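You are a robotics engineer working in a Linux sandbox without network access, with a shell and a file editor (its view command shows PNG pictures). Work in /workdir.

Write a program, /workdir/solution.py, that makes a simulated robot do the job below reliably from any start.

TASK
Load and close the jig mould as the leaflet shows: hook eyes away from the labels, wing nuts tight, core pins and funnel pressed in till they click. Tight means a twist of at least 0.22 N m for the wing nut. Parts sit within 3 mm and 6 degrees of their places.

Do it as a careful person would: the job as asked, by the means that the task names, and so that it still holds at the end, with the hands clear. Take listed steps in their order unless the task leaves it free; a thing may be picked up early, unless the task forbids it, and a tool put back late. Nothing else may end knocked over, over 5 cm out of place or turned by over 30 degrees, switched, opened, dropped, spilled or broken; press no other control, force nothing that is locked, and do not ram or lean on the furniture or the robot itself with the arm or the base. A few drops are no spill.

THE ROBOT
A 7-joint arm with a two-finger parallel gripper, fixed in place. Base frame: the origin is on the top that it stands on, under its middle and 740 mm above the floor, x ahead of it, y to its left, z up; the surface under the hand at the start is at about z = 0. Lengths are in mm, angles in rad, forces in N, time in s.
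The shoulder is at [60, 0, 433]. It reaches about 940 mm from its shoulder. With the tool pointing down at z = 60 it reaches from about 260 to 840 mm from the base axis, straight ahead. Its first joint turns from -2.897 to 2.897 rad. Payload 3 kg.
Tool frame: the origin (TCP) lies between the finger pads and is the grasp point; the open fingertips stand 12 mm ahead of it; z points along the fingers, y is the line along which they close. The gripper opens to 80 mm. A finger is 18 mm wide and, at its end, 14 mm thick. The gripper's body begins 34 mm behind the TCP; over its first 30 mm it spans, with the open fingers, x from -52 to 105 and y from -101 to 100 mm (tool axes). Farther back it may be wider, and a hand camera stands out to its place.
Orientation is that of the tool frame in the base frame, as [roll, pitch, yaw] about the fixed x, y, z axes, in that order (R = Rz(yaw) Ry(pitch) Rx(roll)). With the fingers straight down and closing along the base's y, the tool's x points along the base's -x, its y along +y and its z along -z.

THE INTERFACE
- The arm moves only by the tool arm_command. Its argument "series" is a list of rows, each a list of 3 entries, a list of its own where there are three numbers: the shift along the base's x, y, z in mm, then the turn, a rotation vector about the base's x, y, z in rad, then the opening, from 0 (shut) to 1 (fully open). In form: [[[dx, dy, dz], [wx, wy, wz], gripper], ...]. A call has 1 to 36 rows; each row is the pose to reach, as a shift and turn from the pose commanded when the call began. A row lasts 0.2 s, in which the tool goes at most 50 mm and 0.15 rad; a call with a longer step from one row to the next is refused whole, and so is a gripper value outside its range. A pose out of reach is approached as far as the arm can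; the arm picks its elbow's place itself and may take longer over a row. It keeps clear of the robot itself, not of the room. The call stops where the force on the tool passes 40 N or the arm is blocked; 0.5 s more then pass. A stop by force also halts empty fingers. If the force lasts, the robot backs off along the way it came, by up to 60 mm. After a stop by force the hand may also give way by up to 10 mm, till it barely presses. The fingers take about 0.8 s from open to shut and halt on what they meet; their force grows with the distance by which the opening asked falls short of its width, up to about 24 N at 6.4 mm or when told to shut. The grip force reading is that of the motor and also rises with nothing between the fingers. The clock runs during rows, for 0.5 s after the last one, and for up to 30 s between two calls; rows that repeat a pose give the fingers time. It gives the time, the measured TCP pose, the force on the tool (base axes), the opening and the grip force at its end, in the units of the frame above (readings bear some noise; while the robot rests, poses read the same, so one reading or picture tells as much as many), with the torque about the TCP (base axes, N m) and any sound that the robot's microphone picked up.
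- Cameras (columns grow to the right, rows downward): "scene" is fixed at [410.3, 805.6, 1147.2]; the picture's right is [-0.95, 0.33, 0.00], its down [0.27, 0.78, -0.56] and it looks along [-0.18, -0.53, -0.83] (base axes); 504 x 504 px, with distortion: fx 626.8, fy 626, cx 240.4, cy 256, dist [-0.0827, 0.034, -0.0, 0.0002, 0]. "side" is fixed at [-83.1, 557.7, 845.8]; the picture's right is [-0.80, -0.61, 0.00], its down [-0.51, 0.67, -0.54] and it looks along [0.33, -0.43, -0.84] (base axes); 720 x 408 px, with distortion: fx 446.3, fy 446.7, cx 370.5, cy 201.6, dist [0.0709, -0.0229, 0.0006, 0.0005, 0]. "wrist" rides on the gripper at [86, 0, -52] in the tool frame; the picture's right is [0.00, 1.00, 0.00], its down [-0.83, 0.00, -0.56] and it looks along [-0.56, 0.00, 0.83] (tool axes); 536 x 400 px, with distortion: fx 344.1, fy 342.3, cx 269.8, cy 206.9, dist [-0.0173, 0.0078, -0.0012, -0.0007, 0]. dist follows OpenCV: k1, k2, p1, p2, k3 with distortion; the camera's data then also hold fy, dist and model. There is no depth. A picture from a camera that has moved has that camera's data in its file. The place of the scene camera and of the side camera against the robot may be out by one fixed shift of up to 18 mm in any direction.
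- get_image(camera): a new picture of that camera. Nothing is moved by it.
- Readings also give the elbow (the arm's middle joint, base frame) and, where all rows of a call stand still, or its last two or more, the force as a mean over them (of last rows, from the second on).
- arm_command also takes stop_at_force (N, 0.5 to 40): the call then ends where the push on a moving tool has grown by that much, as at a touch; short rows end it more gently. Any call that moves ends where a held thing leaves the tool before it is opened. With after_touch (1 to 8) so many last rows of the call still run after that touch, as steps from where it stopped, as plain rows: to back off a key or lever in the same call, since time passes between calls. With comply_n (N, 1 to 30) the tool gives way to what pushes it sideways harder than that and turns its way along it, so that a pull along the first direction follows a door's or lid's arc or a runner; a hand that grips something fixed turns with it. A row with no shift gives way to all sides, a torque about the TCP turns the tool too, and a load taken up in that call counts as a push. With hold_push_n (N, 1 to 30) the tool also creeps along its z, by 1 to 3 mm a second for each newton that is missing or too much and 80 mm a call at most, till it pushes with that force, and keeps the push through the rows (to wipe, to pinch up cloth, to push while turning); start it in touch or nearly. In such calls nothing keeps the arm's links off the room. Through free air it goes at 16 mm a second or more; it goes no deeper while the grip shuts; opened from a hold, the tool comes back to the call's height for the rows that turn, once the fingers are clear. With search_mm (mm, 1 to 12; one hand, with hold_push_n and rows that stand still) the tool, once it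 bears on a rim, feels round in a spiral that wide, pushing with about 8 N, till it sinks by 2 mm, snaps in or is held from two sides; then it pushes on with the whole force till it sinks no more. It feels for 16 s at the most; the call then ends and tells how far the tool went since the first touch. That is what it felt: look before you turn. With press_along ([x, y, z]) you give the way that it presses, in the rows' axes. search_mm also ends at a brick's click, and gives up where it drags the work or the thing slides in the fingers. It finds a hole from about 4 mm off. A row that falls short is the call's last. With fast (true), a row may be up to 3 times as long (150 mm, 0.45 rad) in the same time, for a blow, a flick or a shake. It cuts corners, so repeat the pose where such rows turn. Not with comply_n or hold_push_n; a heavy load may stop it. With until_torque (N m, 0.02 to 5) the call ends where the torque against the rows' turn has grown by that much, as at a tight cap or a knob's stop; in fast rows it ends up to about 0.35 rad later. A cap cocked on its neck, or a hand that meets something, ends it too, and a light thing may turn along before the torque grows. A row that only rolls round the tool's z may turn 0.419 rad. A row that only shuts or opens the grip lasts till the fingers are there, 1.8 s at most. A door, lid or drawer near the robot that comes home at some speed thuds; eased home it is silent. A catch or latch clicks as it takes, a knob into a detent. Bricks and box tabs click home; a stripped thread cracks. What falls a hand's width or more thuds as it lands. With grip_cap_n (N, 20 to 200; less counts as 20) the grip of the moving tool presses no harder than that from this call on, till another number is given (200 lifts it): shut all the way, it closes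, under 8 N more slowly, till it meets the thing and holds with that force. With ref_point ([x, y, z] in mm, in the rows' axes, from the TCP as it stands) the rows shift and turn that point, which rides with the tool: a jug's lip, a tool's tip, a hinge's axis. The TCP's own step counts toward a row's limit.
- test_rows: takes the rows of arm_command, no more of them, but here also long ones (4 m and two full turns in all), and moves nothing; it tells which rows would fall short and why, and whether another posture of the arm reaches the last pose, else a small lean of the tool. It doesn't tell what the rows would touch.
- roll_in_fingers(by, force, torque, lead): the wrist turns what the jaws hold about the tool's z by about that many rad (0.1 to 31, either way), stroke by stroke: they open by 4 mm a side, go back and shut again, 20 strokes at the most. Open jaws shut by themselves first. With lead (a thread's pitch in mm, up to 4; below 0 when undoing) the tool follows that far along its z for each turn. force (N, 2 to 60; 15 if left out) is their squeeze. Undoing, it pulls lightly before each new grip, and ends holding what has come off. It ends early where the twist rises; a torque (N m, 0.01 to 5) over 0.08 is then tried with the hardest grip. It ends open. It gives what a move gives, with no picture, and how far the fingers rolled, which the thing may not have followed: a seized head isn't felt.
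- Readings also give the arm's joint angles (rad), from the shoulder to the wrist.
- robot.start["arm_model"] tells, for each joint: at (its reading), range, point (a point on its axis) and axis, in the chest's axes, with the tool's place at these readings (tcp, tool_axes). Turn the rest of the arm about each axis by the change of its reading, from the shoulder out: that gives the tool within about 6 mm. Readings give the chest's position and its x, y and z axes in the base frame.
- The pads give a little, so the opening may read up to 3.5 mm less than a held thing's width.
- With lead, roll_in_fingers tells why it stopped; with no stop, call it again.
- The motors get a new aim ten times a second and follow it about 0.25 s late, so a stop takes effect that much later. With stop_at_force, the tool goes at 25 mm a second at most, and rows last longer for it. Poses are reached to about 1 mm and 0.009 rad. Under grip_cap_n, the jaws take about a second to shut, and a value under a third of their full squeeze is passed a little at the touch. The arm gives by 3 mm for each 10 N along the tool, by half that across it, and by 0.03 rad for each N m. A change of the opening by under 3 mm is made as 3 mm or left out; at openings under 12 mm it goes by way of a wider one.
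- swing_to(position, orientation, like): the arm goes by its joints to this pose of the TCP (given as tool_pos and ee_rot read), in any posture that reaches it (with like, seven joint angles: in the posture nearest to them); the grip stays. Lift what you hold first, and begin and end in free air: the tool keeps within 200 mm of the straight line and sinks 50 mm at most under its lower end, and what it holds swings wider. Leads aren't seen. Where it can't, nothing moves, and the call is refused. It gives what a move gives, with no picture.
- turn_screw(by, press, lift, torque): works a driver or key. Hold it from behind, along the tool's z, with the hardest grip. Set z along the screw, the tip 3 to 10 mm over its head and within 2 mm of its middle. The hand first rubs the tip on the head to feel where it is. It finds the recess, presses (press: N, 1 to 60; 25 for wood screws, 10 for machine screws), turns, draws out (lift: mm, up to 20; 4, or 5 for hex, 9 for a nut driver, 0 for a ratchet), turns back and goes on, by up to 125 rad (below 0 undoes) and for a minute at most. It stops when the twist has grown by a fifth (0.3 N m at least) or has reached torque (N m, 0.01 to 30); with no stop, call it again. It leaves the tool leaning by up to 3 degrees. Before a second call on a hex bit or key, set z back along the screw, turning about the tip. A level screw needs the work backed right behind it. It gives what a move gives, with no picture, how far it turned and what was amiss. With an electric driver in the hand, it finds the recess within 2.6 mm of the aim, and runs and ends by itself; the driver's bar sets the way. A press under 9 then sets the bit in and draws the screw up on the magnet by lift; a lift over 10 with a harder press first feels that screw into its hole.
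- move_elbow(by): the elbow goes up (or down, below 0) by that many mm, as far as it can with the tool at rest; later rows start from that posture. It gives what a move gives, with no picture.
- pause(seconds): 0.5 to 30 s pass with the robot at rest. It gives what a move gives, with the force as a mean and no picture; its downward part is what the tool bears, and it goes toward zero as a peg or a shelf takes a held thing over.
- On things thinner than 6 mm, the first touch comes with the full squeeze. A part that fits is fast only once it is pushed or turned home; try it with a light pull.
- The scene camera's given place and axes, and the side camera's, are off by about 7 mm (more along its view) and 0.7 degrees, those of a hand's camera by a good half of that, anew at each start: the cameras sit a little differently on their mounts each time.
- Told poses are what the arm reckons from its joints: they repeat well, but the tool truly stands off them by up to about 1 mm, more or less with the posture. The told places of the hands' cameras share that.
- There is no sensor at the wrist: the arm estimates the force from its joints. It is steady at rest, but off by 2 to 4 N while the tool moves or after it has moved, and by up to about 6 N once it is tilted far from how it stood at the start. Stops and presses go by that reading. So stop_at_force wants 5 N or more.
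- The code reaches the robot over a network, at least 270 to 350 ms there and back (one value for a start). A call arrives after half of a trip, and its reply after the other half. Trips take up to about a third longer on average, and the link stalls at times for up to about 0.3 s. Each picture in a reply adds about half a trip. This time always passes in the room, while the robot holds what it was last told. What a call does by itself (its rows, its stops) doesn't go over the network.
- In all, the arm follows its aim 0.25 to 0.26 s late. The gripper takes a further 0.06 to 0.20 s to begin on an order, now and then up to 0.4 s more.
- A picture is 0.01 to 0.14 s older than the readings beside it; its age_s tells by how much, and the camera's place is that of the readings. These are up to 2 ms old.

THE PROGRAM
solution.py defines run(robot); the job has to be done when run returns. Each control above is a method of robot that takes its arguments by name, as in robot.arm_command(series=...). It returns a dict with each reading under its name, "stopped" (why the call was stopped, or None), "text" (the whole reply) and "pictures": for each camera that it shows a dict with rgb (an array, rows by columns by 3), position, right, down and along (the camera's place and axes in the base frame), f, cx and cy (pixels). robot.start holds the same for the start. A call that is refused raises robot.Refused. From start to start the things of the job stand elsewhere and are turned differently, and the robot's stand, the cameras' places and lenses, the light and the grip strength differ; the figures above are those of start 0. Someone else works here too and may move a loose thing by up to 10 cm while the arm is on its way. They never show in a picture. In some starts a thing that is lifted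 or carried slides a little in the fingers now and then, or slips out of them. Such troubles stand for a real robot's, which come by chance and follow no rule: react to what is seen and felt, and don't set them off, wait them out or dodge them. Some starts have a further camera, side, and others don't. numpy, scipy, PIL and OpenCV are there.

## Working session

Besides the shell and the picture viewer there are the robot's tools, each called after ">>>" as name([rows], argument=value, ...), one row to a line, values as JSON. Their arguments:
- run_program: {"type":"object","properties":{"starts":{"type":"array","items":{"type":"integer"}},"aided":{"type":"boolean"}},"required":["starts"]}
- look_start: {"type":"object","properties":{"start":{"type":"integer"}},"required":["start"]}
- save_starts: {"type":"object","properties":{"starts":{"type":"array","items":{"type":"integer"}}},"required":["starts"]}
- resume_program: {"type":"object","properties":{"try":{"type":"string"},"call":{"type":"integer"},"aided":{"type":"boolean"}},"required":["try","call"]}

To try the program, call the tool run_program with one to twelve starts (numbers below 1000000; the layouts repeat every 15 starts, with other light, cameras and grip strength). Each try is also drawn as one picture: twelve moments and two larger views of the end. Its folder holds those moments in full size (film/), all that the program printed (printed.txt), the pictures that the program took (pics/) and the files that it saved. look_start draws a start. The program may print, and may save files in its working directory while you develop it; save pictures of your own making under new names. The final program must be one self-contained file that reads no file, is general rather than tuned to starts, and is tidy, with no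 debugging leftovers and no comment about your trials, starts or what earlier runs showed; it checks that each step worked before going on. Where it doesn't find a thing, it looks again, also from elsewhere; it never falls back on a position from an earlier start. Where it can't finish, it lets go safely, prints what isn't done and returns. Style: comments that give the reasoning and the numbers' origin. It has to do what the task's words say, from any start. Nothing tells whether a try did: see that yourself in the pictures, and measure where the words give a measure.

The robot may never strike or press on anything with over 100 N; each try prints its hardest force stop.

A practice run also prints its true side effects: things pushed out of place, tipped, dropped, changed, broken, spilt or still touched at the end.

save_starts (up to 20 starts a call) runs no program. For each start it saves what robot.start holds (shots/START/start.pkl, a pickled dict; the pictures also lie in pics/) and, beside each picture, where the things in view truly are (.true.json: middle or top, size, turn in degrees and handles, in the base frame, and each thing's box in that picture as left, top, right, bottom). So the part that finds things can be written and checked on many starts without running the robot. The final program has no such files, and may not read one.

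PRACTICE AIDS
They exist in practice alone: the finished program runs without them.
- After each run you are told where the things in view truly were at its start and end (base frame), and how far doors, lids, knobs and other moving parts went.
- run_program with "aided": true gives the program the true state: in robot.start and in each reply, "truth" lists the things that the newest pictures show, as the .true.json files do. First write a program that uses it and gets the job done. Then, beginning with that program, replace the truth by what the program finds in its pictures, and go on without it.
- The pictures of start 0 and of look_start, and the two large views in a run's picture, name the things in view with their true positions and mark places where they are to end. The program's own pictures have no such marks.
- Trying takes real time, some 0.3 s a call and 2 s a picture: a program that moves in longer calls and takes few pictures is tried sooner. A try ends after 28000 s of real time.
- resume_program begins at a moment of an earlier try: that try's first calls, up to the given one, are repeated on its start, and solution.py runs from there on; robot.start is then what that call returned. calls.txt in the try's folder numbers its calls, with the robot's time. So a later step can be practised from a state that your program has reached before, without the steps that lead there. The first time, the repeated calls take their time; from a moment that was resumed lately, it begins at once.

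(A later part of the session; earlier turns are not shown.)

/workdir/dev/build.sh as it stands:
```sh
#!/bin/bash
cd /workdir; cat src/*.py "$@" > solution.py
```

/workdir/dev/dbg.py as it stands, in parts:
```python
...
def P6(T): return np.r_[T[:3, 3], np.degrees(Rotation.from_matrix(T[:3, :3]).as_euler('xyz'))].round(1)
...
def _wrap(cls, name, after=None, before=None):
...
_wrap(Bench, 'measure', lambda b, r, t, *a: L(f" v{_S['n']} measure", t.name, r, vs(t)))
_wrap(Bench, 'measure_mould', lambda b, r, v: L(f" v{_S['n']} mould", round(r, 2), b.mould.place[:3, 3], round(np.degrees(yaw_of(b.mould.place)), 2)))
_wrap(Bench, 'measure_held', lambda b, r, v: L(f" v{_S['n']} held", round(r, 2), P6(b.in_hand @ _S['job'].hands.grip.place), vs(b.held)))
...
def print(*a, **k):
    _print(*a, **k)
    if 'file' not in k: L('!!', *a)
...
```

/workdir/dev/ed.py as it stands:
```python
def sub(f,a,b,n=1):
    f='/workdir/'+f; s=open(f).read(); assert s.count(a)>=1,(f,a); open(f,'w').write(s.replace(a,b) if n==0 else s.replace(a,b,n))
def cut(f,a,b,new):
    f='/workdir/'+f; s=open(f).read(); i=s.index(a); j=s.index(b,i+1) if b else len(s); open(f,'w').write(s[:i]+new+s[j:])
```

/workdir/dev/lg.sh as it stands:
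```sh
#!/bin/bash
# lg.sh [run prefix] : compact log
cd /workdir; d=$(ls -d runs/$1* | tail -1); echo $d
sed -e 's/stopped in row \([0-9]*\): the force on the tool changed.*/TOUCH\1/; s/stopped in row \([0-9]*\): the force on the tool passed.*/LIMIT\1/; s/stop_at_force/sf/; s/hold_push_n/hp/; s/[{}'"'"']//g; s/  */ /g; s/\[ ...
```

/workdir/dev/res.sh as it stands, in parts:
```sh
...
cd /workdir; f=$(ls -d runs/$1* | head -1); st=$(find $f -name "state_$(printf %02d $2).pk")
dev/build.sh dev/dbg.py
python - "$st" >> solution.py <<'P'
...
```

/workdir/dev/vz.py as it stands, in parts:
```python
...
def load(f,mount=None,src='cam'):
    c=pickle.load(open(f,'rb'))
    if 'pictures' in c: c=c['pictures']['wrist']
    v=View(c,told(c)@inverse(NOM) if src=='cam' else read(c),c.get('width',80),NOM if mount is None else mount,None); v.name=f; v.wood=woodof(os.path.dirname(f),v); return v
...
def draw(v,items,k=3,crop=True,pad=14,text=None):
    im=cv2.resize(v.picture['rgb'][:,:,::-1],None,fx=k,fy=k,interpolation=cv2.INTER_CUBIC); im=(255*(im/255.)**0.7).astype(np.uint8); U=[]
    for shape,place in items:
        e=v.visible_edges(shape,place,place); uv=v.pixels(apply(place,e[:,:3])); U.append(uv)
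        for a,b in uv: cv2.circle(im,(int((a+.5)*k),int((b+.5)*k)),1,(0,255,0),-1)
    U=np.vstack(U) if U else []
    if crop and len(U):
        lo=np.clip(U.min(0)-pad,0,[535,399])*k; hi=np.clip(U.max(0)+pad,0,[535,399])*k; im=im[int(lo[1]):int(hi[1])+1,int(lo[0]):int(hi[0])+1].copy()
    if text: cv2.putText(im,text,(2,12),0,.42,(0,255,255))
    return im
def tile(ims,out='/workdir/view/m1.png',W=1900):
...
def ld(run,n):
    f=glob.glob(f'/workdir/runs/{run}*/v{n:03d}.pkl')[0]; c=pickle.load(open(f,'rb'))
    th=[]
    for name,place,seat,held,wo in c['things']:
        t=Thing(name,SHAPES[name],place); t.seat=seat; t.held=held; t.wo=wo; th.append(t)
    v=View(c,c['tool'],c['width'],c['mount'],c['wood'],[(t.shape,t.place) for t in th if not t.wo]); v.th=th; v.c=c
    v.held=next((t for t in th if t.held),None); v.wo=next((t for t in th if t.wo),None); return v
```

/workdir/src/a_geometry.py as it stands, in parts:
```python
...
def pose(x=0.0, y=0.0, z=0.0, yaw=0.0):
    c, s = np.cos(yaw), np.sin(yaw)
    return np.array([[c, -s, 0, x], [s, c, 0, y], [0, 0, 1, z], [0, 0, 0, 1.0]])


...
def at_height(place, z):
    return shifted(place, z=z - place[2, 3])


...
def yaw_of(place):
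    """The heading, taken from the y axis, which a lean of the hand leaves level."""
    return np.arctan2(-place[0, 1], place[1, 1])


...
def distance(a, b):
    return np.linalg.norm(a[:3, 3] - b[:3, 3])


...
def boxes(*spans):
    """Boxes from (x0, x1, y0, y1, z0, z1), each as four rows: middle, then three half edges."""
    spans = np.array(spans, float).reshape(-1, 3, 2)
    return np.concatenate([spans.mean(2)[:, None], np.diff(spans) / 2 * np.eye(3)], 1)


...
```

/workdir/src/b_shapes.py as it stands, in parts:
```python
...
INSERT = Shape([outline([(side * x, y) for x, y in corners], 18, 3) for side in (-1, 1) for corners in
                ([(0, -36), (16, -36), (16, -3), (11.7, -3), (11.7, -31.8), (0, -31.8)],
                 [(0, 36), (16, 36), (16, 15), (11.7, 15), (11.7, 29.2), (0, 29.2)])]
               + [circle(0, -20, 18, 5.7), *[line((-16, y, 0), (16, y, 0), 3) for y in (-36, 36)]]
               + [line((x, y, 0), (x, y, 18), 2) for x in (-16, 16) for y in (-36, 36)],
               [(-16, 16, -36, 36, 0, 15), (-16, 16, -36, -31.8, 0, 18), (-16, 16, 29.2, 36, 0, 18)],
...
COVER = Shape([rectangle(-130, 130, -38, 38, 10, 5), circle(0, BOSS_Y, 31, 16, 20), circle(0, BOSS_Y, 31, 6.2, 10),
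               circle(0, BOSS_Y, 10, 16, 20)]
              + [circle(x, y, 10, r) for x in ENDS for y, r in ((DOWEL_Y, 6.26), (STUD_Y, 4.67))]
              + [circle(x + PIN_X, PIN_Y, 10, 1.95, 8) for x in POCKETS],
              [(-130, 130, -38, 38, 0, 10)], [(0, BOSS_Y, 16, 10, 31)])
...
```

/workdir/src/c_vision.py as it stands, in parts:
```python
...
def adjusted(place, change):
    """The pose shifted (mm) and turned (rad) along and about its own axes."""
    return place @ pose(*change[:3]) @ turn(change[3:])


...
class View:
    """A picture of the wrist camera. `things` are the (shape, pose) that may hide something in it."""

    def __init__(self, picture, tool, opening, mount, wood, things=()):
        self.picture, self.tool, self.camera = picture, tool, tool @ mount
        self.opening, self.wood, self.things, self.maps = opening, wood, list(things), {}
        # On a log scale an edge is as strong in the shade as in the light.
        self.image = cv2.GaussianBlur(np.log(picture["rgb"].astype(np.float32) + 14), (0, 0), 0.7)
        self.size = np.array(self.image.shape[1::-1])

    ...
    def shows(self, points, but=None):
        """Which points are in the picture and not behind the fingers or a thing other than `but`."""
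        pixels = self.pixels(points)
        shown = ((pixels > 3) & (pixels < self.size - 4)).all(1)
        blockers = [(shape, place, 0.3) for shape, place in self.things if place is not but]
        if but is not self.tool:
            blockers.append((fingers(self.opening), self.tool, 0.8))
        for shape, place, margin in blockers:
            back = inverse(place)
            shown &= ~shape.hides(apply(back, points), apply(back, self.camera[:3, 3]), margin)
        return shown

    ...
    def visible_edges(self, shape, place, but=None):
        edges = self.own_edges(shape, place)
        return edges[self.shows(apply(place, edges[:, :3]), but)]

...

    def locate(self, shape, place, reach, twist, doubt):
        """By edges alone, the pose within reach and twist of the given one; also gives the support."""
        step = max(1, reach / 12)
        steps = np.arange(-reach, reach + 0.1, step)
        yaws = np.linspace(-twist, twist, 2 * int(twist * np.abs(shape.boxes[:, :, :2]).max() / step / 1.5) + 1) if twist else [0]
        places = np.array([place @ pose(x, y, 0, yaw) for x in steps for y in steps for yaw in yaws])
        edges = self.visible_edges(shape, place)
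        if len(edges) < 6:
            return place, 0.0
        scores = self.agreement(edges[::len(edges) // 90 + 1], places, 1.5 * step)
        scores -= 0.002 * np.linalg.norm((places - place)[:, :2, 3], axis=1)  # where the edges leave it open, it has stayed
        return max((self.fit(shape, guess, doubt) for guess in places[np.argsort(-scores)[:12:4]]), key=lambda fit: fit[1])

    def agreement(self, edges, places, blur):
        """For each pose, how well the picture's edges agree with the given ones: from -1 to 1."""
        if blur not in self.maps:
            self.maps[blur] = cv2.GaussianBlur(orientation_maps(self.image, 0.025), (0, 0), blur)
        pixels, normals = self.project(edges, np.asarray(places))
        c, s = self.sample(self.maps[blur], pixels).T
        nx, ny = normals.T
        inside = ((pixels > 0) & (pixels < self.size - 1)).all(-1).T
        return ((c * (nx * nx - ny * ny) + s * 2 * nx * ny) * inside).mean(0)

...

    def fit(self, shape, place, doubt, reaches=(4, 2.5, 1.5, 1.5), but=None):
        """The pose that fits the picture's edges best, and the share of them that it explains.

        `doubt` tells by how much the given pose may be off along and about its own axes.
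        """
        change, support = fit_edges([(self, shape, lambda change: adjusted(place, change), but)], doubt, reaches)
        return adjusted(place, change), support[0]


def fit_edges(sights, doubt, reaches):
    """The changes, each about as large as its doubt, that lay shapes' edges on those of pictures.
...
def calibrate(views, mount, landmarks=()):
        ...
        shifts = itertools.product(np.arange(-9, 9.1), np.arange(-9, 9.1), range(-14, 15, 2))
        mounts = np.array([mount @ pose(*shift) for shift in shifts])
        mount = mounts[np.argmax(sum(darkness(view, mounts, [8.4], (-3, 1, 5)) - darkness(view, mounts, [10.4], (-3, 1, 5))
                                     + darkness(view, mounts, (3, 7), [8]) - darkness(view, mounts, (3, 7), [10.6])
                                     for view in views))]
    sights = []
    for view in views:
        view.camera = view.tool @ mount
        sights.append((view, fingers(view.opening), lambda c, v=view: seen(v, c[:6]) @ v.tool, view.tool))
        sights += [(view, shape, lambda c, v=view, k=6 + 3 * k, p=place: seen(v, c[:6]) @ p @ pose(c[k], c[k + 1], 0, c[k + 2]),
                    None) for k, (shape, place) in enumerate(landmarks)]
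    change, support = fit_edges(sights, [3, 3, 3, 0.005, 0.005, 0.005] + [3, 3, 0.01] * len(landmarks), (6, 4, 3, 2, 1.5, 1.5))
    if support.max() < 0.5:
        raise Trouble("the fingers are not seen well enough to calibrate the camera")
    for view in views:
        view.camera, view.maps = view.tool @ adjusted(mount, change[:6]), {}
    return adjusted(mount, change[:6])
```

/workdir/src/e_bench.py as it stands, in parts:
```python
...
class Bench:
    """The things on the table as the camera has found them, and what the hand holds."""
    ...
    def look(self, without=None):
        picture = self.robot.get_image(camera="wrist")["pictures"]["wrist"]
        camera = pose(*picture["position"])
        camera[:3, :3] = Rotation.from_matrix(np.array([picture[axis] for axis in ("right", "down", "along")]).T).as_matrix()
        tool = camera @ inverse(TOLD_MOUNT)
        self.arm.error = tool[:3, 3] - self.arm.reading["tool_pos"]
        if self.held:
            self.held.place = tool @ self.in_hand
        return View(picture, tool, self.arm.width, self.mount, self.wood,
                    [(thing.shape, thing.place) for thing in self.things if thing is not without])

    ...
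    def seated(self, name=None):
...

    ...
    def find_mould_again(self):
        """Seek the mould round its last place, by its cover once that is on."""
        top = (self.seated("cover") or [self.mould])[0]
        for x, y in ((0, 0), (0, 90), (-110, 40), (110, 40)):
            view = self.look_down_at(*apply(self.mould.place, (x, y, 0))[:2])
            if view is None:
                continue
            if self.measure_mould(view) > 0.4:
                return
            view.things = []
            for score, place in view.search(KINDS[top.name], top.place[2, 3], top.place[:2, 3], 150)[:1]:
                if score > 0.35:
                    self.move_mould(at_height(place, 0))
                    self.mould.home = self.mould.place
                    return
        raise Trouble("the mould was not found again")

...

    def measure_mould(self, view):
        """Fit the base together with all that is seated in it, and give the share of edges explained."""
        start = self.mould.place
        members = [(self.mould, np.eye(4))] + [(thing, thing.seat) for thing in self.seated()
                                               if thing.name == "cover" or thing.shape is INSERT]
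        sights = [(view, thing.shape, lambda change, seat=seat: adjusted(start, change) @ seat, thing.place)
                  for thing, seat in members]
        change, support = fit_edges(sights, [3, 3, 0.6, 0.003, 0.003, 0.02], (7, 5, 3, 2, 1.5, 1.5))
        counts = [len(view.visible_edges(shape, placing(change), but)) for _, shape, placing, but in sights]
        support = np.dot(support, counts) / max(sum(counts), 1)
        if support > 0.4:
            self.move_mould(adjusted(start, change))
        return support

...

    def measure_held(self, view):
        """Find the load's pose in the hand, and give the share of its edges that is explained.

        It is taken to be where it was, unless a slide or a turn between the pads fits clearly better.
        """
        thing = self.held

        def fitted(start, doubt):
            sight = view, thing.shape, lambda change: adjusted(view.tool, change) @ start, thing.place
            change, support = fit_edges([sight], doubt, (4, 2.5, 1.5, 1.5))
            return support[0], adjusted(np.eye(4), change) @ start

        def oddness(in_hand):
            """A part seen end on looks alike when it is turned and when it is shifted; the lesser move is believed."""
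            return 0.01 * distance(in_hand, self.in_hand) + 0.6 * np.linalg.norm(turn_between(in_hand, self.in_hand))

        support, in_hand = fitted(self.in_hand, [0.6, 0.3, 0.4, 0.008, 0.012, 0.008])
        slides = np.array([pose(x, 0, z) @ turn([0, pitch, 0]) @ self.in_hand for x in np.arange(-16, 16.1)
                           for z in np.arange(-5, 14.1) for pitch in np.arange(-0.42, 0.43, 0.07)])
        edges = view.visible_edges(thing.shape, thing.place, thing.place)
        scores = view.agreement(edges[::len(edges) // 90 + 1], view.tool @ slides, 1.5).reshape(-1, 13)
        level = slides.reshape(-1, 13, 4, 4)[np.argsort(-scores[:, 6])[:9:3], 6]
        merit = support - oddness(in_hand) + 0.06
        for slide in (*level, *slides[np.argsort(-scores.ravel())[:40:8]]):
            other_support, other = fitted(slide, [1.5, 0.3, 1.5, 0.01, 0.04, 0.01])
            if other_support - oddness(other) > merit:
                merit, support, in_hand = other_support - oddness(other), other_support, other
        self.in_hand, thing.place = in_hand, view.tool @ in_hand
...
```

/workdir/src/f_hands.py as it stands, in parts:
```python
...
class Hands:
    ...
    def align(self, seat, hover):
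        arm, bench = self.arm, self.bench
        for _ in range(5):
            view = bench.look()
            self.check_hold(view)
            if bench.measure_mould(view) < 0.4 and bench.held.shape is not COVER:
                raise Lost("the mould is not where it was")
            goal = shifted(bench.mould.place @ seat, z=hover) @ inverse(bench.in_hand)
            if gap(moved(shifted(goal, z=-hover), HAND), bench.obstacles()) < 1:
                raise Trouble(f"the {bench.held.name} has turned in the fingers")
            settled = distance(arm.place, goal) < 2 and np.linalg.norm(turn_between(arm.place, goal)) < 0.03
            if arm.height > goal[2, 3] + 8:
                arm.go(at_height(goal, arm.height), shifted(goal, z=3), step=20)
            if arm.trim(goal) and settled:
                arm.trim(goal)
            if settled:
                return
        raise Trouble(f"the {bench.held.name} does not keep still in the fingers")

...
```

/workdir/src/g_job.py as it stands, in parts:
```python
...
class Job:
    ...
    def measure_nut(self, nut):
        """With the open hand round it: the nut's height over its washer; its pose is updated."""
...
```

```bash
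cd /workdir; W=135 dev/lg.sh 042 | grep -v "^\[[0-9]*\] *swing" | head -190
```

```text
runs/042_start15
[496] == 13 drawing the mould out t 816.2 cpu 1 wall 749 
[501] v91 mould 0.76 [244.53 68.48 0.31] -90.11
[504] cmd sf: 7 z 61.9 F [0.9, -0.2, 0.7] T -0.02 w 55.9 
[506] cmd z 62.0 F [-2.0, 0.4, 0.8] T -0.12 w 0.0 stopped in row 13: the held thing left the tool; the command left the tool; the comma
[510] v92 follow cover [297. 58.9 36.5 0. 0. -92.5] err [22. -8.1 0.3] -0.5
[510] == 14 washer 1 t 833.7 cpu 2 wall 786 
[514] v93 measure washer True err [-0. 0.7 0.] 0.0
[516] v94 measure washer True err [0.2 0.9 0.] 0.0
[518] cmd sf: 7 z 13.7 F [0.2, -0.7, 1.8] T -0.04 w 40.0 
[519] picked washer [0. 0. 14.5 -180. 0. -112.5] w 20.8 q [0.96 0.8 0.09 2.25 -0.56 0.11 0.4]
[524] v95 held 0.97 [0.1 -0. -1. 0.1 -0.3 -0.] err [-0.7 0.5 0.6] 0.0
[524] v95 mould 0.18 [296.99 58.93 0.31] -92.47
[524] !! Trying again: the mould is not where it was.
[524] put back
[526] v96 held 0.97 [0.2 -0. -1.1 0.2 -0.3 -0.] err [0.3 1.4 -0.2] 0.0
[531] cmd sf: 6 z 13.7 F [0.5, -0.3, 1.2] T -0.17 w 20.8 TOUCH15
[541] v97 mould 0.22 [296.99 58.93 0.31] -92.47
[561] survey 5 views; mount [1.9 1.1 1.6 0. 0.1 0.1] strangers 140 cpu 11
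[561] mould base 275,68,-92; rack 184,-224,-107; funnel 367,-292,0; core pin 310,-273,-0; core pin 307,-225,0; core pin 302,-177,-0; co
[561] == 14 washer 1 t 919.7 cpu 11 wall 851 
[565] v103 measure washer True err [-0.6 0.4 0.] 0.0
[567] v104 measure washer True err [-0.3 0.6 0.] 0.0
[569] cmd sf: 7 z 14.6 F [0.7, 1.0, 2.1] T -0.02 w 39.8 
[570] picked washer [0. 0. 14.5 -180. 0. -112.5] w 20.5 q [1.03 0.79 0.05 2.27 -0.39 0.1 0.27]
[575] v105 held 0.96 [-0.2 -0.1 0. 0. -0.5 0.] err [-0.7 0.8 -0.1] 0.0
[575] v105 mould 0.6 [276.32 68.35 0.66] -92.3
[578] v106 held 0.98 [-0.1 -0. -0.1 0. -0.6 0.] err [0. 1. -0.1] 0.0
[578] v106 mould 0.56 [276.23 68.07 1.16] -92.34
[581] cmd sf: 6 z 60.7 F [-0.4, 0.5, 3.6] T 0.03 w 20.5 TOUCH15
[581] let go at -1.0
[586] v107 mould 0.58 [275.75 68.01 1.13] -92.58
[586] v107 inspect [-0.1 -0.4 -0.1 0.1 -0.1 -0.] err [-0.1 0.8 1.3] 0.0
[586] == 15 washer 2 t 956.9 cpu 14 wall 889 
[591] v108 measure washer True err [-0.4 1.3 0.] 0.0
[593] v109 measure washer True err [-0.4 1.2 0.] 0.0
[595] cmd sf: 7 z 14.7 F [0.5, 0.0, 1.9] T -0.01 w 39.5 
[596] picked washer [0. 0. 14.5 -180. 0. -112.5] w 19.5 q [1.19 0.76 -0.01 2.38 -0.47 -0. 0.48]
[604] v110 held 0.81 [0.6 -0. 0.1 -0. -0.3 -0.] err [-0. 0.2 -0.2] 0.0
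[604] v110 mould 0.56 [276.06 68.13 1.08] -92.21
[607] v111 held 0.84 [0.7 -0. -0. -0.1 -0.3 -0.] err [-0.7 0.9 -0.2] 0.0
[607] v111 mould 0.57 [276.28 67.91 0.92] -92.29
[610] cmd sf: 6 z 60.7 F [-0.2, -0.3, 2.3] T -0.13 w 19.5 TOUCH15
[610] let go at -0.9
[615] v112 mould 0.55 [276.22 68.02 1.25] -92.25
[615] v112 inspect [0.2 -1.3 -0.1 0.1 -0.1 -0.] err [-0.2 -0.1 1.4] 0.0
[615] == 16 wing nut 1 t 1001.9 cpu 16 wall 938 
[620] v113 measure wing nut True err [-0.7 0.9 -0.5] 179.4
[622] v114 measure wing nut True err [-0. 1.4 -0.5] 179.5
[624] cmd sf: 7 z 14.0 F [0.7, 0.0, 0.7] T -0.07 w 34.3 
[625] picked wing nut [0. 0. 14.5 180. 0. 180.] w 14.8 q [0.74 0.82 0.14 2.19 -0.65 0.18 0.19]
[630] v115 held 0.72 [0.8 -0.1 -0.2 -0.1 -0.5 0.1] err [-0.3 1.1 0.5] 179.4
[630] v115 mould 0.67 [276. 68.38 1.12] -92.53
[633] v116 held 0.76 [0.9 -0.1 -0.3 -0.1 -0.6 0.1] err [-0.4 1.2 0.3] 179.3
[633] v116 mould 0.59 [276.34 67.87 1.28] -92.3
[636] cmd sf: 6 z 78.6 F [0.3, -0.6, 0.4] T -0.12 w 14.8 LIMIT5
[637] cmd hp: 10 z 76.2 F [-0.1, -4.9, 10.4] T -0.05 w 14.8 
[639] range [-3. 2.5]
[641] cmd sf: 7 z 75.9 F [1.1, 0.6, 0.5] T 0.11 w 14.8 TOUCH4
[642] == 17 running wing nut 1 down t 1041.8 cpu 17 wall 993 
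[644] cmd sf: 7 z 71.7 F [-0.7, 0.1, 2.0] T 0.01 w 49.9 
[646] range [-2. 3.2]
[647] v117 mould 0.7 [275.51 67.46 0.67] -92.12
[647] v117 nut gap 7.45 -48 err [-0.3 0.1 0.8] 2.9
[652] borne 0.08 w 15.1
[657] borne 0.20 w 38.2
[657] == 18 wing nut 2 t 1067.6 cpu 18 wall 1040 
[662] v118 measure wing nut True err [-0.2 1.3 -0.5] -179.5
[664] v119 measure wing nut True err [-0.1 1. -0.5] -179.8
[666] cmd sf: 7 z 14.2 F [-1.1, -0.1, 0.5] T -0.02 w 34.3 
[667] picked wing nut [0. 0. 14.5 180. 0. 180.] w 15.1 q [-0.14 1.07 0.76 2.3 -1.7 0.65 -0.28]
[676] v120 held 0.8 [-0.5 -0. -0.2 -0.1 -0.5 -0.4] err [-0.5 0.9 0.5] -179.8
[676] v120 mould 0.75 [275. 67.78 0.73] -91.8
[679] v121 held 0.78 [-0.5 0. -0.2 -0. -0.6 -0.6] err [-0.5 0.5 0.2] -179.7
[679] v121 mould 0.62 [275.67 67.74 0.58] -92.08
[681] cmd sf: 6 z 76.0 F [1.4, -0.3, 2.6] T -0.09 w 14.8 TOUCH6
[682] cmd hp: 10 z 76.0 F [-2.3, -2.6, 11.9] T -0.07 w 14.8 
[689] range [-1.4 1.]
[691] cmd sf: 7 z 75.8 F [0.3, -0.4, 2.5] T 0.03 w 14.8 TOUCH5
[692] == 19 tightening wing nut 2 t 1113.5 cpu 20 wall 1097 
[694] cmd sf: 7 z 70.4 F [-0.3, 0.1, 1.7] T 0.01 w 49.9 
[706] range [-0.48 2.03]
[707] v122 mould 0.62 [275.2 67.77 0.42] -92.15
[707] v122 nut gap 6.97 -48 err [-1. 0.6 0.1] 12.2
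[712] borne 0.03 w 38.0
[716] borne 0.06 w 14.3
[721] borne 0.02 w 36.9
[726] borne 0.02 w 14.3
[727] v123 mould 0.67 [275.71 68.06 -0.12] -92.15
[727] v123 nut gap 5.58 72 err [-0.5 0.9 0.2] -179.6
[732] borne 0.04 w 14.0
[736] borne 0.02 w 14.0
[738] cmd z 70.9 F [3.3, 9.0, 0.7] T -0.15 w 14.3 stopped in row 1: the held thing left the tool; the commande left the tool; the comma
[740] borne 0.06 w 14.3
[745] borne -0.04 w 14.3
[746] v124 mould 0.77 [275.25 64.69 0.16] -92.37
[746] v124 nut gap 4.28 70 err [-0.4 0.6 0.1] -179.2
[751] borne -0.09 w 14.0
[755] borne 0.04 w 14.0
[760] borne 0.06 w 14.0
[765] borne -0.01 w 14.0
[766] v125 mould 0.69 [276.47 62.48 -0.04] -91.79
[766] v125 nut gap 2.8 71 err [-0.1 1.2 -0.5] -178.9
[771] borne 0.03 w 14.0
[775] cmd until_torque: 0.45 z 69.8 F [0.4, -1.8, 0.6] T -0.13 w 14.0 stopped in row 2: the held thing left the tool; the commande left
[776] borne -0.01 w 14.0
[781] borne 0.03 w 36.4
[786] borne 0.06 w 14.3
[787] v126 mould 0.56 [276.26 62.79 -0.74] -91.4
[787] v126 nut gap 0.72 77 err [-0.5 1.3 -2.3] -178.1
[792] borne -0.01 w 36.9
[797] borne -0.05 w 15.1
[798] v127 mould 0.54 [276.34 61.84 -0.09] -91.65
[798] v127 nut gap 1.36 -74 err [-0.9 1.5 -0.] -179.3
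[803] borne -0.08 w 36.9
[808] borne 0.04 w 15.1
[813] borne 0.03 w 36.9
[818] borne -0.04 w 14.8
[819] v128 mould 0.67 [275.75 61.54 0.1] -91.34
[819] v128 nut gap -0.18 -49 err [-0.9 1. -0.4] -179.3
[828] borne -0.04 w 36.9
[829] v129 mould 0.44 [276.18 62.24 -0.45] -91.33
[829] v129 nut gap -0.1 -9 err [-0.4 1.7 0.1] -10.5
[836] borne 0.04 w 14.0
[837] v130 mould 0.66 [276.43 62.07 -0.49] -91.61
[837] v130 nut gap -1.41 -76 err [-0.7 1.7 -1.2] -9.1
[845] borne 0.15 w 36.7
[846] v131 mould 0.48 [276.31 61.5 -0.66] -91.32
[846] v131 nut gap -0.31 24 err [-0.3 1. -0.3] -169.4
[852] cmd until_torque: 0.7 z 68.9 F [-2.8, -2.3, 1.0] T 0.5 w 14.8 stopped in row 2: the torque grew by the amount asked; the c
[853] borne 0.62 w 14.8
[854] v132 mould 0.58 [276.6 61.26 -0.5] -91.36
[854] v132 nut gap -0.27 -7 err [-0.1 0.8 -0.1] 179.4
[854] == 20 tightening wing nut 1 t 1349.3 cpu 24 wall 1768 
[859] v133 mould 0.47 [276.39 62.03 2.57] -91.49
[861] cmd sf: 7 z 72.5 F [1.5, -0.6, 2.3] T -0.04 w 49.7 
[863] range [-3.2 2.7]
[864] v134 mould 0.43 [276.48 62.28 3.53] -91.43
[864] v134 nut gap 1.91 -76 err [0.3 1.7 0.1] -178.1
[869] borne 0.02 w 14.0
[873] cmd until_torque: 0.45 z 73.3 F [1.6, -0.2, -0.2] T -0.17 w 14.3 stopped in row 3: the held thing left the tool; the commande lef
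[874] borne 0.03 w 14.3
[875] v135 mould 0.56 [275.85 61.44 3.63] -91.05
[875] v135 nut gap 0.59 29 err [-1.1 0.8 -0.1] -179.7
[880] borne 0.18 w 36.9
[896] borne 0.26 w 14.3
[897] v136 mould 0.42 [275.25 61.71 2.99] -91.43
[897] v136 nut gap -0.85 23 err [-0.9 1.2 -1.2] -179.9
[909] borne 0.10 w 14.3
[910] v137 mould 0.47 [274.79 62.1 2.75] -91.56
[910] v137 nut gap -0.81 18 err [-1.1 1.6 -0.4] -6.7
[923] borne 0.23 w 14.6
[924] v138 mould 0.47 [274.77 61.96 2.32] -91.4
[924] v138 nut gap -1.06 25 err [-1.5 1.4 -0.] 176.6
[936] borne 0.17 w 14.0
[937] v139 mould 0.57 [275.13 62.17 1.83] -91.27
[937] v139 nut gap -1.31 10 err [-1.4 1.6 -0.8] -13.3
[948] borne 0.31 w 14.3
[949] v140 mould 0.59 [275.62 62.08 1.48] -91.17
[949] v140 nut gap -1.42 24 err [-1.1 1.5 -0.2] 180.0
[958] borne 0.52 w 14.3
[959] v141 mould 0.54 [276.42 62.18 0.85] -91.37
[959] v141 nut gap -0.81 -34 err [0.1 1.6 -0.3] 177.6
[959] == 21 checking wing nut 2 t 1511.6 cpu 27 wall 2395 
[964] v142 mould 0.67 [276.43 61.82 0.8] -91.17
[966] cmd sf: 7 z 71.0 F [-1.7, -0.7, 2.1] T -0.05 w 50.4 
[973] range [-1.6 2.5]
[974] v143 mould 0.55 [276.68 62.09 0.78] -91.48
[974] !! Trying again: the wing nut is not seen on its stud.
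[983] v144 mould 0.89 [275.86 62.6 0.7] -91.38
[1001] survey 5 views; mount [1.9 1.1 1.6 0. 0.1 0.1] strangers 140 cpu 31
[1001] mould base 276,63,-91; rack 184,-224,-107; funnel 367,-292,0; core pin 302,-177,-0; core pin 314,-320,-0; core pin 310,-272,-0; 
[1001] == 21 checking wing nut 2 t 1567.8 cpu 31 wall 2431 
[1009] v150 mould 0.73 [276.36 62.2 0.82] -91.17
[1011] cmd sf: 7 z 70.5 F [-0.8, 1.2, 1.4] T -0.22 w 49.9 
[1018] range [-0.9 2.5]
[1019] v151 mould 0.49 [276.52 62.57 0.62] -91.43
[1019] v151 nut gap -0.71 1 err [-0.3 2.1 0.6] -178.4
[1027] cmd until_torque: 0.7 z 71.6 F [-1.2, 0.8, 1.7] T 0.39 w 14.0 stopped in row 4: the torque grew by the amount asked; the c
[1028] cmd until_torque: 0.7 z 71.6 F [-0.2, -1.6, 0.4] T 0.9 w 15.1 stopped in row 2: the torque grew by the amount asked; the c
[1029] borne 1.10 w 15.1
[1030] v152 mould 0.18 [276.52 62.57 0.62] -91.43
[1030] !! Trying again: the wing nut is not seen on its stud.
[1039] v153 mould 0.9 [273.31 61.27 0.45] -93.0
[1058] survey 5 views; mount [1.9 1.1 1.6 0. 0.1 0.1] strangers 140 cpu 35
[1058] mould base 273,61,-93; rack 184,-224,-107; funnel 367,-292,-0; core pin 310,-273,0; core pin 302,-177,-0; core pin 314,-320,0; c
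[1058] == 21 checking wing nut 2 t 1647.2 cpu 35 wall 2532 
[1066] v159 mould 0.71 [273.52 60.83 0.71] -92.79
[1068] cmd sf: 7 z 70.9 F [-0.6, -0.5, 1.6] T 0.0 w 49.9 
[1075] range [-0.9 1.]
```

```bash
cd /workdir/dev; cat > t18.py <<'E'
from vz import *
ims=[]
for a in sys.argv[1:]:
    run,n=a.split(':'); v=ld(run,int(n))
    ims.append(draw(v,[(t.shape,t.place) for t in v.th if t.name not in('leaflet',)],k=1.7,crop=False,text=a))
tile(ims)
E
./build.sh; python t18.py 042:143 042:151 042:92 042:126; cd ..; W=135 dev/lg.sh 042 | tail -32 | grep -e range -e swing -e '!!'; python - <<'E'
import pickle
s=pickle.load(open('/workdir/shots/0/start.pkl','rb')); print(s['arm_model']['range'])
E
```

```text
[1164] range [-0.8 0.87]
[1164] !! Trying again: no room to turn the wing nut.
[1192] survey 5 views; mount [1.9 1.1 1.6 0. 0.1 0.1] strangers 140 cpu 45
[1196] swing [-1.859, -0.67, 2.19, 2.665, 1.484, 0.532, 0.443]
[1197] swing [-2.204, -0.468, 2.485, 2.683, 1.299, 0.298, 0.51]
[1209] range [-0.8 0.87]
[1209] !! Trying again: no room to turn the wing nut.
[1236] survey 5 views; mount [1.9 1.1 1.6 0. 0.1 0.1] strangers 140 cpu 49
[1240] swing [-1.688, -0.609, 2.164, 2.85, 1.719, 0.506, 0.297]
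[1241] swing [-2.11, -0.4, 2.508, 2.836, 1.663, 0.237, 0.236]
[1253] range [-0.9 0.9]
[1253] !! Trying again: no room to turn the wing nut.
[1282] survey 5 views; mount [1.9 1.1 1.6 0. 0.1 0.1] strangers 140 cpu 53
[1286] swing [-1.868, -0.665, 2.201, 2.662, 1.489, 0.529, 0.438]
[1287] swing [-2.208, -0.469, 2.494, 2.681, 1.299, 0.291, 0.517]
[1299] range [-0.8 1.]
[1299] !! Stopped: no room to turn the wing nut. Not done: checking wing nut 2, putting the mould back, core pin 1, core pin 2, core pi
[[-2.86234, 2.86234], [-1.72788, 1.72788], [-2.86234, 2.86234], [0.10472, 3.03687], [-2.86234, 2.86234], [-0.57596, 3.12414], [-3.64774, 2.07694]]
```

View /workdir/view/m1.png

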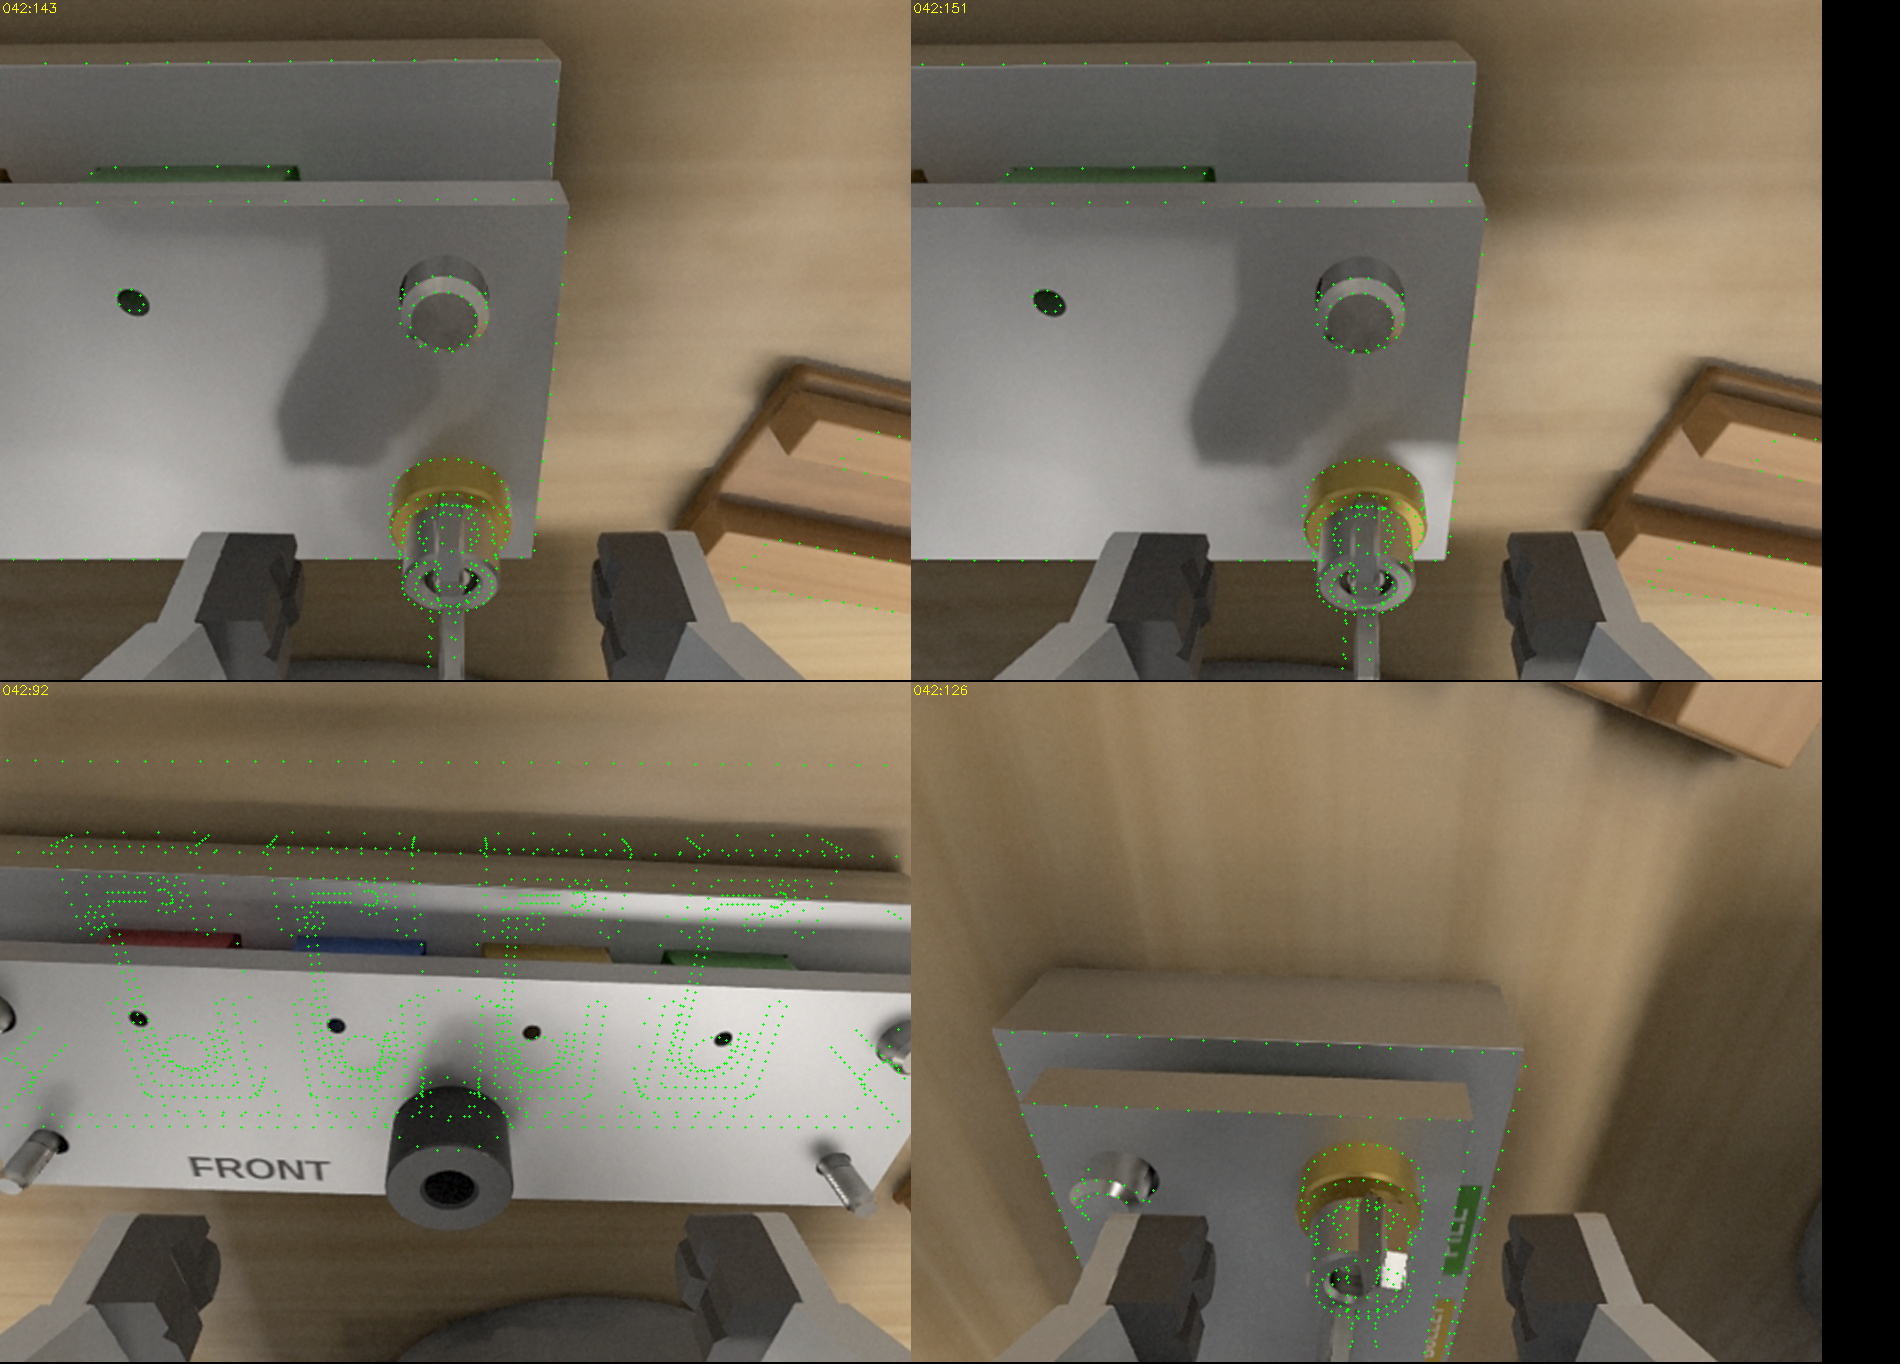

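```bash
cd /workdir/dev; python - <<'E'
from ed import *
sub('src/c_vision.py','`things` are the (shape, pose) that may hide something in it.','`things` are those that may hide something in it.')
sub('src/c_vision.py','''        blockers = [(shape, place, 0.3) for shape, place in self.things if place is not but]
        if but is not self.tool:
''','''        blockers = [(thing.shape, thing.place, 0.3) for thing in self.things if thing is not but]
        if but != "fingers":
''')
sub('src/c_vision.py','@ v.tool, view.tool))','@ v.tool, "fingers"))')
cut('src/c_vision.py','    def locate(self','    def agreement','''    def locate(self, shape, place, reach, twist, doubt, but=None):
        """By edges alone, the pose within reach and twist of the given one; also gives the support."""
        step, size = max(1, reach / 12), np.abs(shape.boxes[:, :, :2]).max()
        steps = np.arange(-reach, reach + 0.1, step)
        yaws = np.linspace(-twist, twist, 2 * int(twist * size / step / 1.5) + 1) if twist else [0]
        places = np.array([place @ pose(x, y, 0, yaw) for x in steps for y in steps for yaw in yaws])
        edges = self.visible_edges(shape, place, but)
        if len(edges) < 6:
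            return place, 0.0
        scores = self.agreement(edges[::len(edges) // 90 + 1], places, 1.5 * step)
        scores -= 0.002 * np.linalg.norm((places - place)[:, :2, 3], axis=1)  # where the edges leave it open, it has stayed
        guesses = places[np.argsort(-scores)[:12:4]]
        fits = [self.fit(shape, guess, doubt, but) if step < 1.5 else
                self.locate(shape, guess, 2 * step, min(twist, 2 * step / size), doubt, but) for guess in guesses]
        return max(fits, key=lambda fit: fit[1])

''')
sub('src/c_vision.py','def fit(self, shape, place, doubt, reaches=(4, 2.5, 1.5, 1.5), but=None):','def fit(self, shape, place, doubt, but=None):')
sub('src/c_vision.py','adjusted(place, change), but)], doubt, reaches)','adjusted(place, change), but)], doubt, (4, 2.5, 1.5, 1.5))')
sub('src/e_bench.py','''        return View(picture, tool, self.arm.width, self.mount, self.wood,
                    [(thing.shape, thing.place) for thing in self.things if thing is not without])''','''        return View(picture, tool, self.arm.width, self.mount, self.wood, [thing for thing in self.things if thing is not without])''')
sub('src/e_bench.py','@ start, thing.place\n','@ start, thing\n')
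sub('src/e_bench.py','view.visible_edges(thing.shape, thing.place, thing.place)','view.visible_edges(thing.shape, thing.place, thing)')
cut('src/e_bench.py','    def measure_mould','    def measure_held','''    def measure_mould(self, view, reach=20):
        """Measure the mould anew. Tells whether it is still within reach of where it was."""
        before = self.mould.place
        if self.fit_mould(view) < 0.4:
            top = self.uppermost()
            self.move_mould(view.locate(top.shape, top.place, reach, 0.1, [2, 2, 0, 0, 0, 0.03], top)[0])
            if self.fit_mould(view) < 0.45:
                self.move_mould(before)
        return self.mould.place is not before and distance(self.mould.place, before) + abs(yaw_of(self.mould.place) - yaw_of(before)) > 0

    def uppermost(self):
        return (self.seated("cover") or [self.mould])[0]

    def fit_mould(self, view):
        """Fit the base together with all that is seated in it, and give the share of edges explained."""
        start = self.mould.place
        members = [(self.mould, np.eye(4))] + [(thing, thing.seat) for thing in self.seated() if thing.shape in (COVER, INSERT)]
        sights = [(view, thing.shape, lambda change, seat=seat: adjusted(start, change) @ seat, thing) for thing, seat in members]
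        change, support = fit_edges(sights, [3, 3, 0.6, 0.003, 0.003, 0.02], (7, 5, 3, 2, 1.5, 1.5))
        counts = [len(view.visible_edges(shape, placing(change), but)) for _, shape, placing, but in sights]
        support = np.dot(support, counts) / max(sum(counts), 1)
        if support > 0.4:
            self.move_mould(adjusted(start, change))
        return support

    def move_mould(self, place):
        """It stands on the table, whose height the arm knows to about 1 mm."""
        self.mould.place = pose(*place[:2, 3], np.clip(place[2, 3], -1.2, 1.2), yaw_of(place))
        for thing in self.seated():
            thing.place = self.mould.place @ thing.seat

''')
cut('src/e_bench.py','    def measure_mould','    def uppermost','''    def measure_mould(self, view, reach=20):
        """Measure the mould anew. Tells whether it is still within reach of where it was."""
        before, top = self.mould.place, self.uppermost()
        if self.fit_mould(view) > 0.4:
            return True
        place, _ = view.locate(top.shape, top.place, reach, 0.1, [2, 2, 0, 0, 0, 0.03], top)
        self.move_mould(at_height(place, before[2, 3]))
        if self.fit_mould(view) > 0.45:
            return True
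        self.move_mould(before)
        return False

''')
sub('src/e_bench.py','''        top = (self.seated("cover") or [self.mould])[0]
        for x, y''','''        top = self.uppermost()
        for x, y''')
sub('src/e_bench.py','if self.measure_mould(view) > 0.4:\n                return\n','if self.fit_mould(view) > 0.4:\n                return\n')
sub('src/f_hands.py','bench.measure_mould(view) < 0.4 and','not bench.measure_mould(view) and')
sub('dev/vz.py','[(t.shape,t.place) for t in th if not t.wo])','[t for t in th if not t.wo])')
sub('dev/vz.py','e=v.visible_edges(shape,place,place)','e=v.visible_edges(shape,place,next((t for t in v.things if t.place is place),None))')
sub('dev/dbg.py',"_wrap(Bench, 'measure_mould', lambda b, r, v:","_wrap(Bench, 'fit_mould', lambda b, r, v:")
E
./build.sh; cat > t19.py <<'E'
from vz import *
class O: pass
def bench(v):
    b=Bench(None,None); b.things=v.th; b.mould=v.th[0]; b.held=v.held; b.in_hand=v.c['in_hand']; b.look=lambda without=None: v; return b
if __name__=='__main__':
  v=ld('042',92); v.things=v.th; b=bench(v); t0=time.time(); print(b.measure_mould(v,40),P6(b.mould.place),time.time()-t0)
  for run in ('040','041','042'):
    for f in sorted(glob.glob(f'/workdir/runs/{run}*/v*.pkl')):
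        n=int(f[-7:-4]); v=ld(run,n)
        if not(v.wo and v.wo.name=='wing nut' and v.wo.seat is not None): continue
        j=O(); j.bench=b=bench(v); nut=v.wo
        try: g=Job.measure_nut(j,nut)
        except Trouble as e: g=np.nan
        t=min([t for t in v.c['truth'] if t['name']=='wing nut'],key=lambda t:np.linalg.norm(nut.place[:2,3]-t['centre'][:2]))
        print(run,n,'gap %.1f z %.1f true %.1f dyaw %.0f'%(g,nut.place[2,3],t['foot_top_z'][0]/2+t['foot_top_z'][1]/2-10.5,(np.degrees(yaw_of(nut.place))-t['yaw']+90)%180-90),'sup %.2f'%getattr(j,'sup',0),'rel %.0f'%((t['yaw']-np.degrees(yaw_of(v.tool))+90)%180-90),end=' | ' if n%2 else '\n')
E
python t19.py
```

```text
True [276.31  68.14   0.9    0.     0.   -92.61] 0.6140661239624023
040 112 gap 6.6 z 61.6 true 61.0 dyaw 1 sup 0.00 rel -77
040 113 gap 4.0 z 59.0 true 58.0 dyaw -8 sup 0.00 rel 21 | 040 114 gap -0.1 z 53.6 true 55.0 dyaw 8 sup 0.00 rel 75
040 115 gap -0.0 z 54.2 true 54.0 dyaw -10 sup 0.00 rel -87 | 040 123 gap -0.5 z 54.5 true 54.0 dyaw -0 sup 0.00 rel 35 | 040 124 gap -1.0 z 53.2 true 53.0 dyaw -0 sup 0.00 rel 29
040 126 gap 7.8 z 61.6 true 61.0 dyaw 4 sup 0.00 rel -34
040 127 gap 7.2 z 61.0 true 61.0 dyaw 4 sup 0.00 rel 38 | 040 128 gap 8.2 z 62.0 true 61.0 dyaw -1 sup 0.00 rel 36
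040 129 gap 8.2 z 62.0 true 61.0 dyaw -2 sup 0.00 rel 39 | 040 130 gap 8.1 z 61.9 true 61.0 dyaw -1 sup 0.00 rel 39
040 131 gap 8.1 z 61.9 true 61.0 dyaw -1 sup 0.00 rel 39 | 040 132 gap 7.6 z 61.8 true 61.0 dyaw -1 sup 0.00 rel 39
040 133 gap 7.4 z 61.6 true 61.0 dyaw -13 sup 0.00 rel 38 | 040 134 gap 7.7 z 61.8 true 61.0 dyaw -1 sup 0.00 rel 39
040 135 gap 7.6 z 61.7 true 61.0 dyaw -2 sup 0.00 rel 39 | 040 136 gap 7.2 z 61.4 true 61.0 dyaw -1 sup 0.00 rel 38
040 137 gap 6.9 z 61.2 true 61.0 dyaw 0 sup 0.00 rel -23 | 040 138 gap 6.6 z 61.0 true 61.0 dyaw -1 sup 0.00 rel 39
040 139 gap 6.2 z 60.6 true 60.0 dyaw -0 sup 0.00 rel 66 | 040 140 gap 3.3 z 57.7 true 59.0 dyaw -8 sup 0.00 rel 88
040 141 gap 2.5 z 57.9 true 58.0 dyaw -42 sup 0.00 rel 68 | 040 142 gap 2.6 z 58.0 true 57.5 dyaw 2 sup 0.00 rel -22
040 144 gap -1.5 z 53.9 true 53.5 dyaw 0 sup 0.00 rel -22
040 145 gap -1.7 z 53.7 true 53.5 dyaw -1 sup 0.00 rel 29 | 041 122 gap 6.7 z 61.5 true 61.0 dyaw -0 sup 0.00 rel 24
041 123 gap 4.9 z 59.4 true 60.0 dyaw 1 sup 0.00 rel 21 | 041 124 gap 3.5 z 58.0 true 59.0 dyaw 1 sup 0.00 rel -24
041 125 gap 3.6 z 58.1 true 58.0 dyaw 1 sup 0.00 rel -23 | 041 126 gap 2.5 z 57.1 true 57.0 dyaw -0 sup 0.00 rel -22
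041 127 gap 1.1 z 55.7 true 56.0 dyaw 0 sup 0.00 rel 22 | 041 128 gap 0.5 z 55.0 true 55.0 dyaw 1 sup 0.00 rel 6
041 129 gap -0.4 z 54.1 true 54.0 dyaw 0 sup 0.00 rel 29 | 041 130 gap -1.6 z 52.9 true 54.0 dyaw -1 sup 0.00 rel 30
041 131 gap -0.8 z 53.9 true 54.0 dyaw 0 sup 0.00 rel 27 | 041 132 gap -0.7 z 53.9 true 54.0 dyaw 0 sup 0.00 rel 22
041 133 gap -0.7 z 53.6 true 54.0 dyaw 0 sup 0.00 rel 22 | 041 134 gap -0.6 z 53.7 true 54.0 dyaw 0 sup 0.00 rel 23
041 135 gap -0.7 z 53.8 true 54.0 dyaw 0 sup 0.00 rel 20 | 041 136 gap -0.8 z 53.8 true 54.0 dyaw 0 sup 0.00 rel 22
041 137 gap -0.7 z 53.8 true 54.0 dyaw 0 sup 0.00 rel 23 | 041 138 gap -0.8 z 53.7 true 54.0 dyaw 0 sup 0.00 rel 22
041 139 gap -0.7 z 53.8 true 54.0 dyaw 0 sup 0.00 rel 22 | 041 140 gap -0.7 z 53.6 true 54.0 dyaw -0 sup 0.00 rel 23
041 141 gap -0.8 z 53.5 true 54.0 dyaw 0 sup 0.00 rel 22 | 042 117 gap 7.5 z 62.3 true 61.0 dyaw 3 sup 0.00 rel 8 | 042 122 gap 7.0 z 61.6 true 61.0 dyaw 12 sup 0.00 rel -0
042 123 gap 5.6 z 59.7 true 60.0 dyaw 0 sup 0.00 rel -21 | 042 124 gap 4.3 z 58.6 true 59.0 dyaw 1 sup 0.00 rel -23
042 125 gap 2.8 z 57.0 true 57.0 dyaw 1 sup 0.00 rel -22 | 042 126 gap 0.7 z 54.2 true 56.0 dyaw 2 sup 0.00 rel -17
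042 127 gap 1.4 z 55.5 true 56.0 dyaw 1 sup 0.00 rel -1 | 042 128 gap -0.2 z 54.1 true 54.0 dyaw 1 sup 0.00 rel -1
042 129 gap -0.1 z 53.6 true 54.0 dyaw -10 sup 0.00 rel 89 | 042 130 gap -1.4 z 52.3 true 54.0 dyaw -9 sup 0.00 rel 21
042 131 gap -0.3 z 53.2 true 53.0 dyaw 11 sup 0.00 rel -79 | 042 132 gap -0.3 z 53.4 true 53.0 dyaw -1 sup 0.00 rel 32
042 134 gap 4.2 z 59.6 true 59.0 dyaw 4 sup 0.00 rel -77
042 135 gap 3.0 z 58.4 true 58.0 dyaw 0 sup 0.00 rel -23 | 042 136 gap 0.7 z 56.1 true 57.0 dyaw -3 sup 0.00 rel 27
042 137 gap 1.8 z 57.2 true 57.0 dyaw -2 sup 0.00 rel 30 | 042 138 gap -0.0 z 55.4 true 56.0 dyaw -14 sup 0.00 rel 30
042 139 gap -0.8 z 54.6 true 55.0 dyaw -10 sup 0.00 rel 27 | 042 140 gap -1.2 z 54.2 true 55.0 dyaw -3 sup 0.00 rel 28
042 141 gap -0.8 z 54.2 true 54.5 dyaw -2 sup 0.00 rel 30 | 042 143 gap nan z 54.7 true 54.0 dyaw -6 sup 0.00 rel 1 | 042 151 gap -0.8 z 54.1 true 54.0 dyaw 2 sup 0.00 rel 0 | 042 152 gap -0.9 z 54.0 true 54.0 dyaw -1 sup 0.00 rel 35
```

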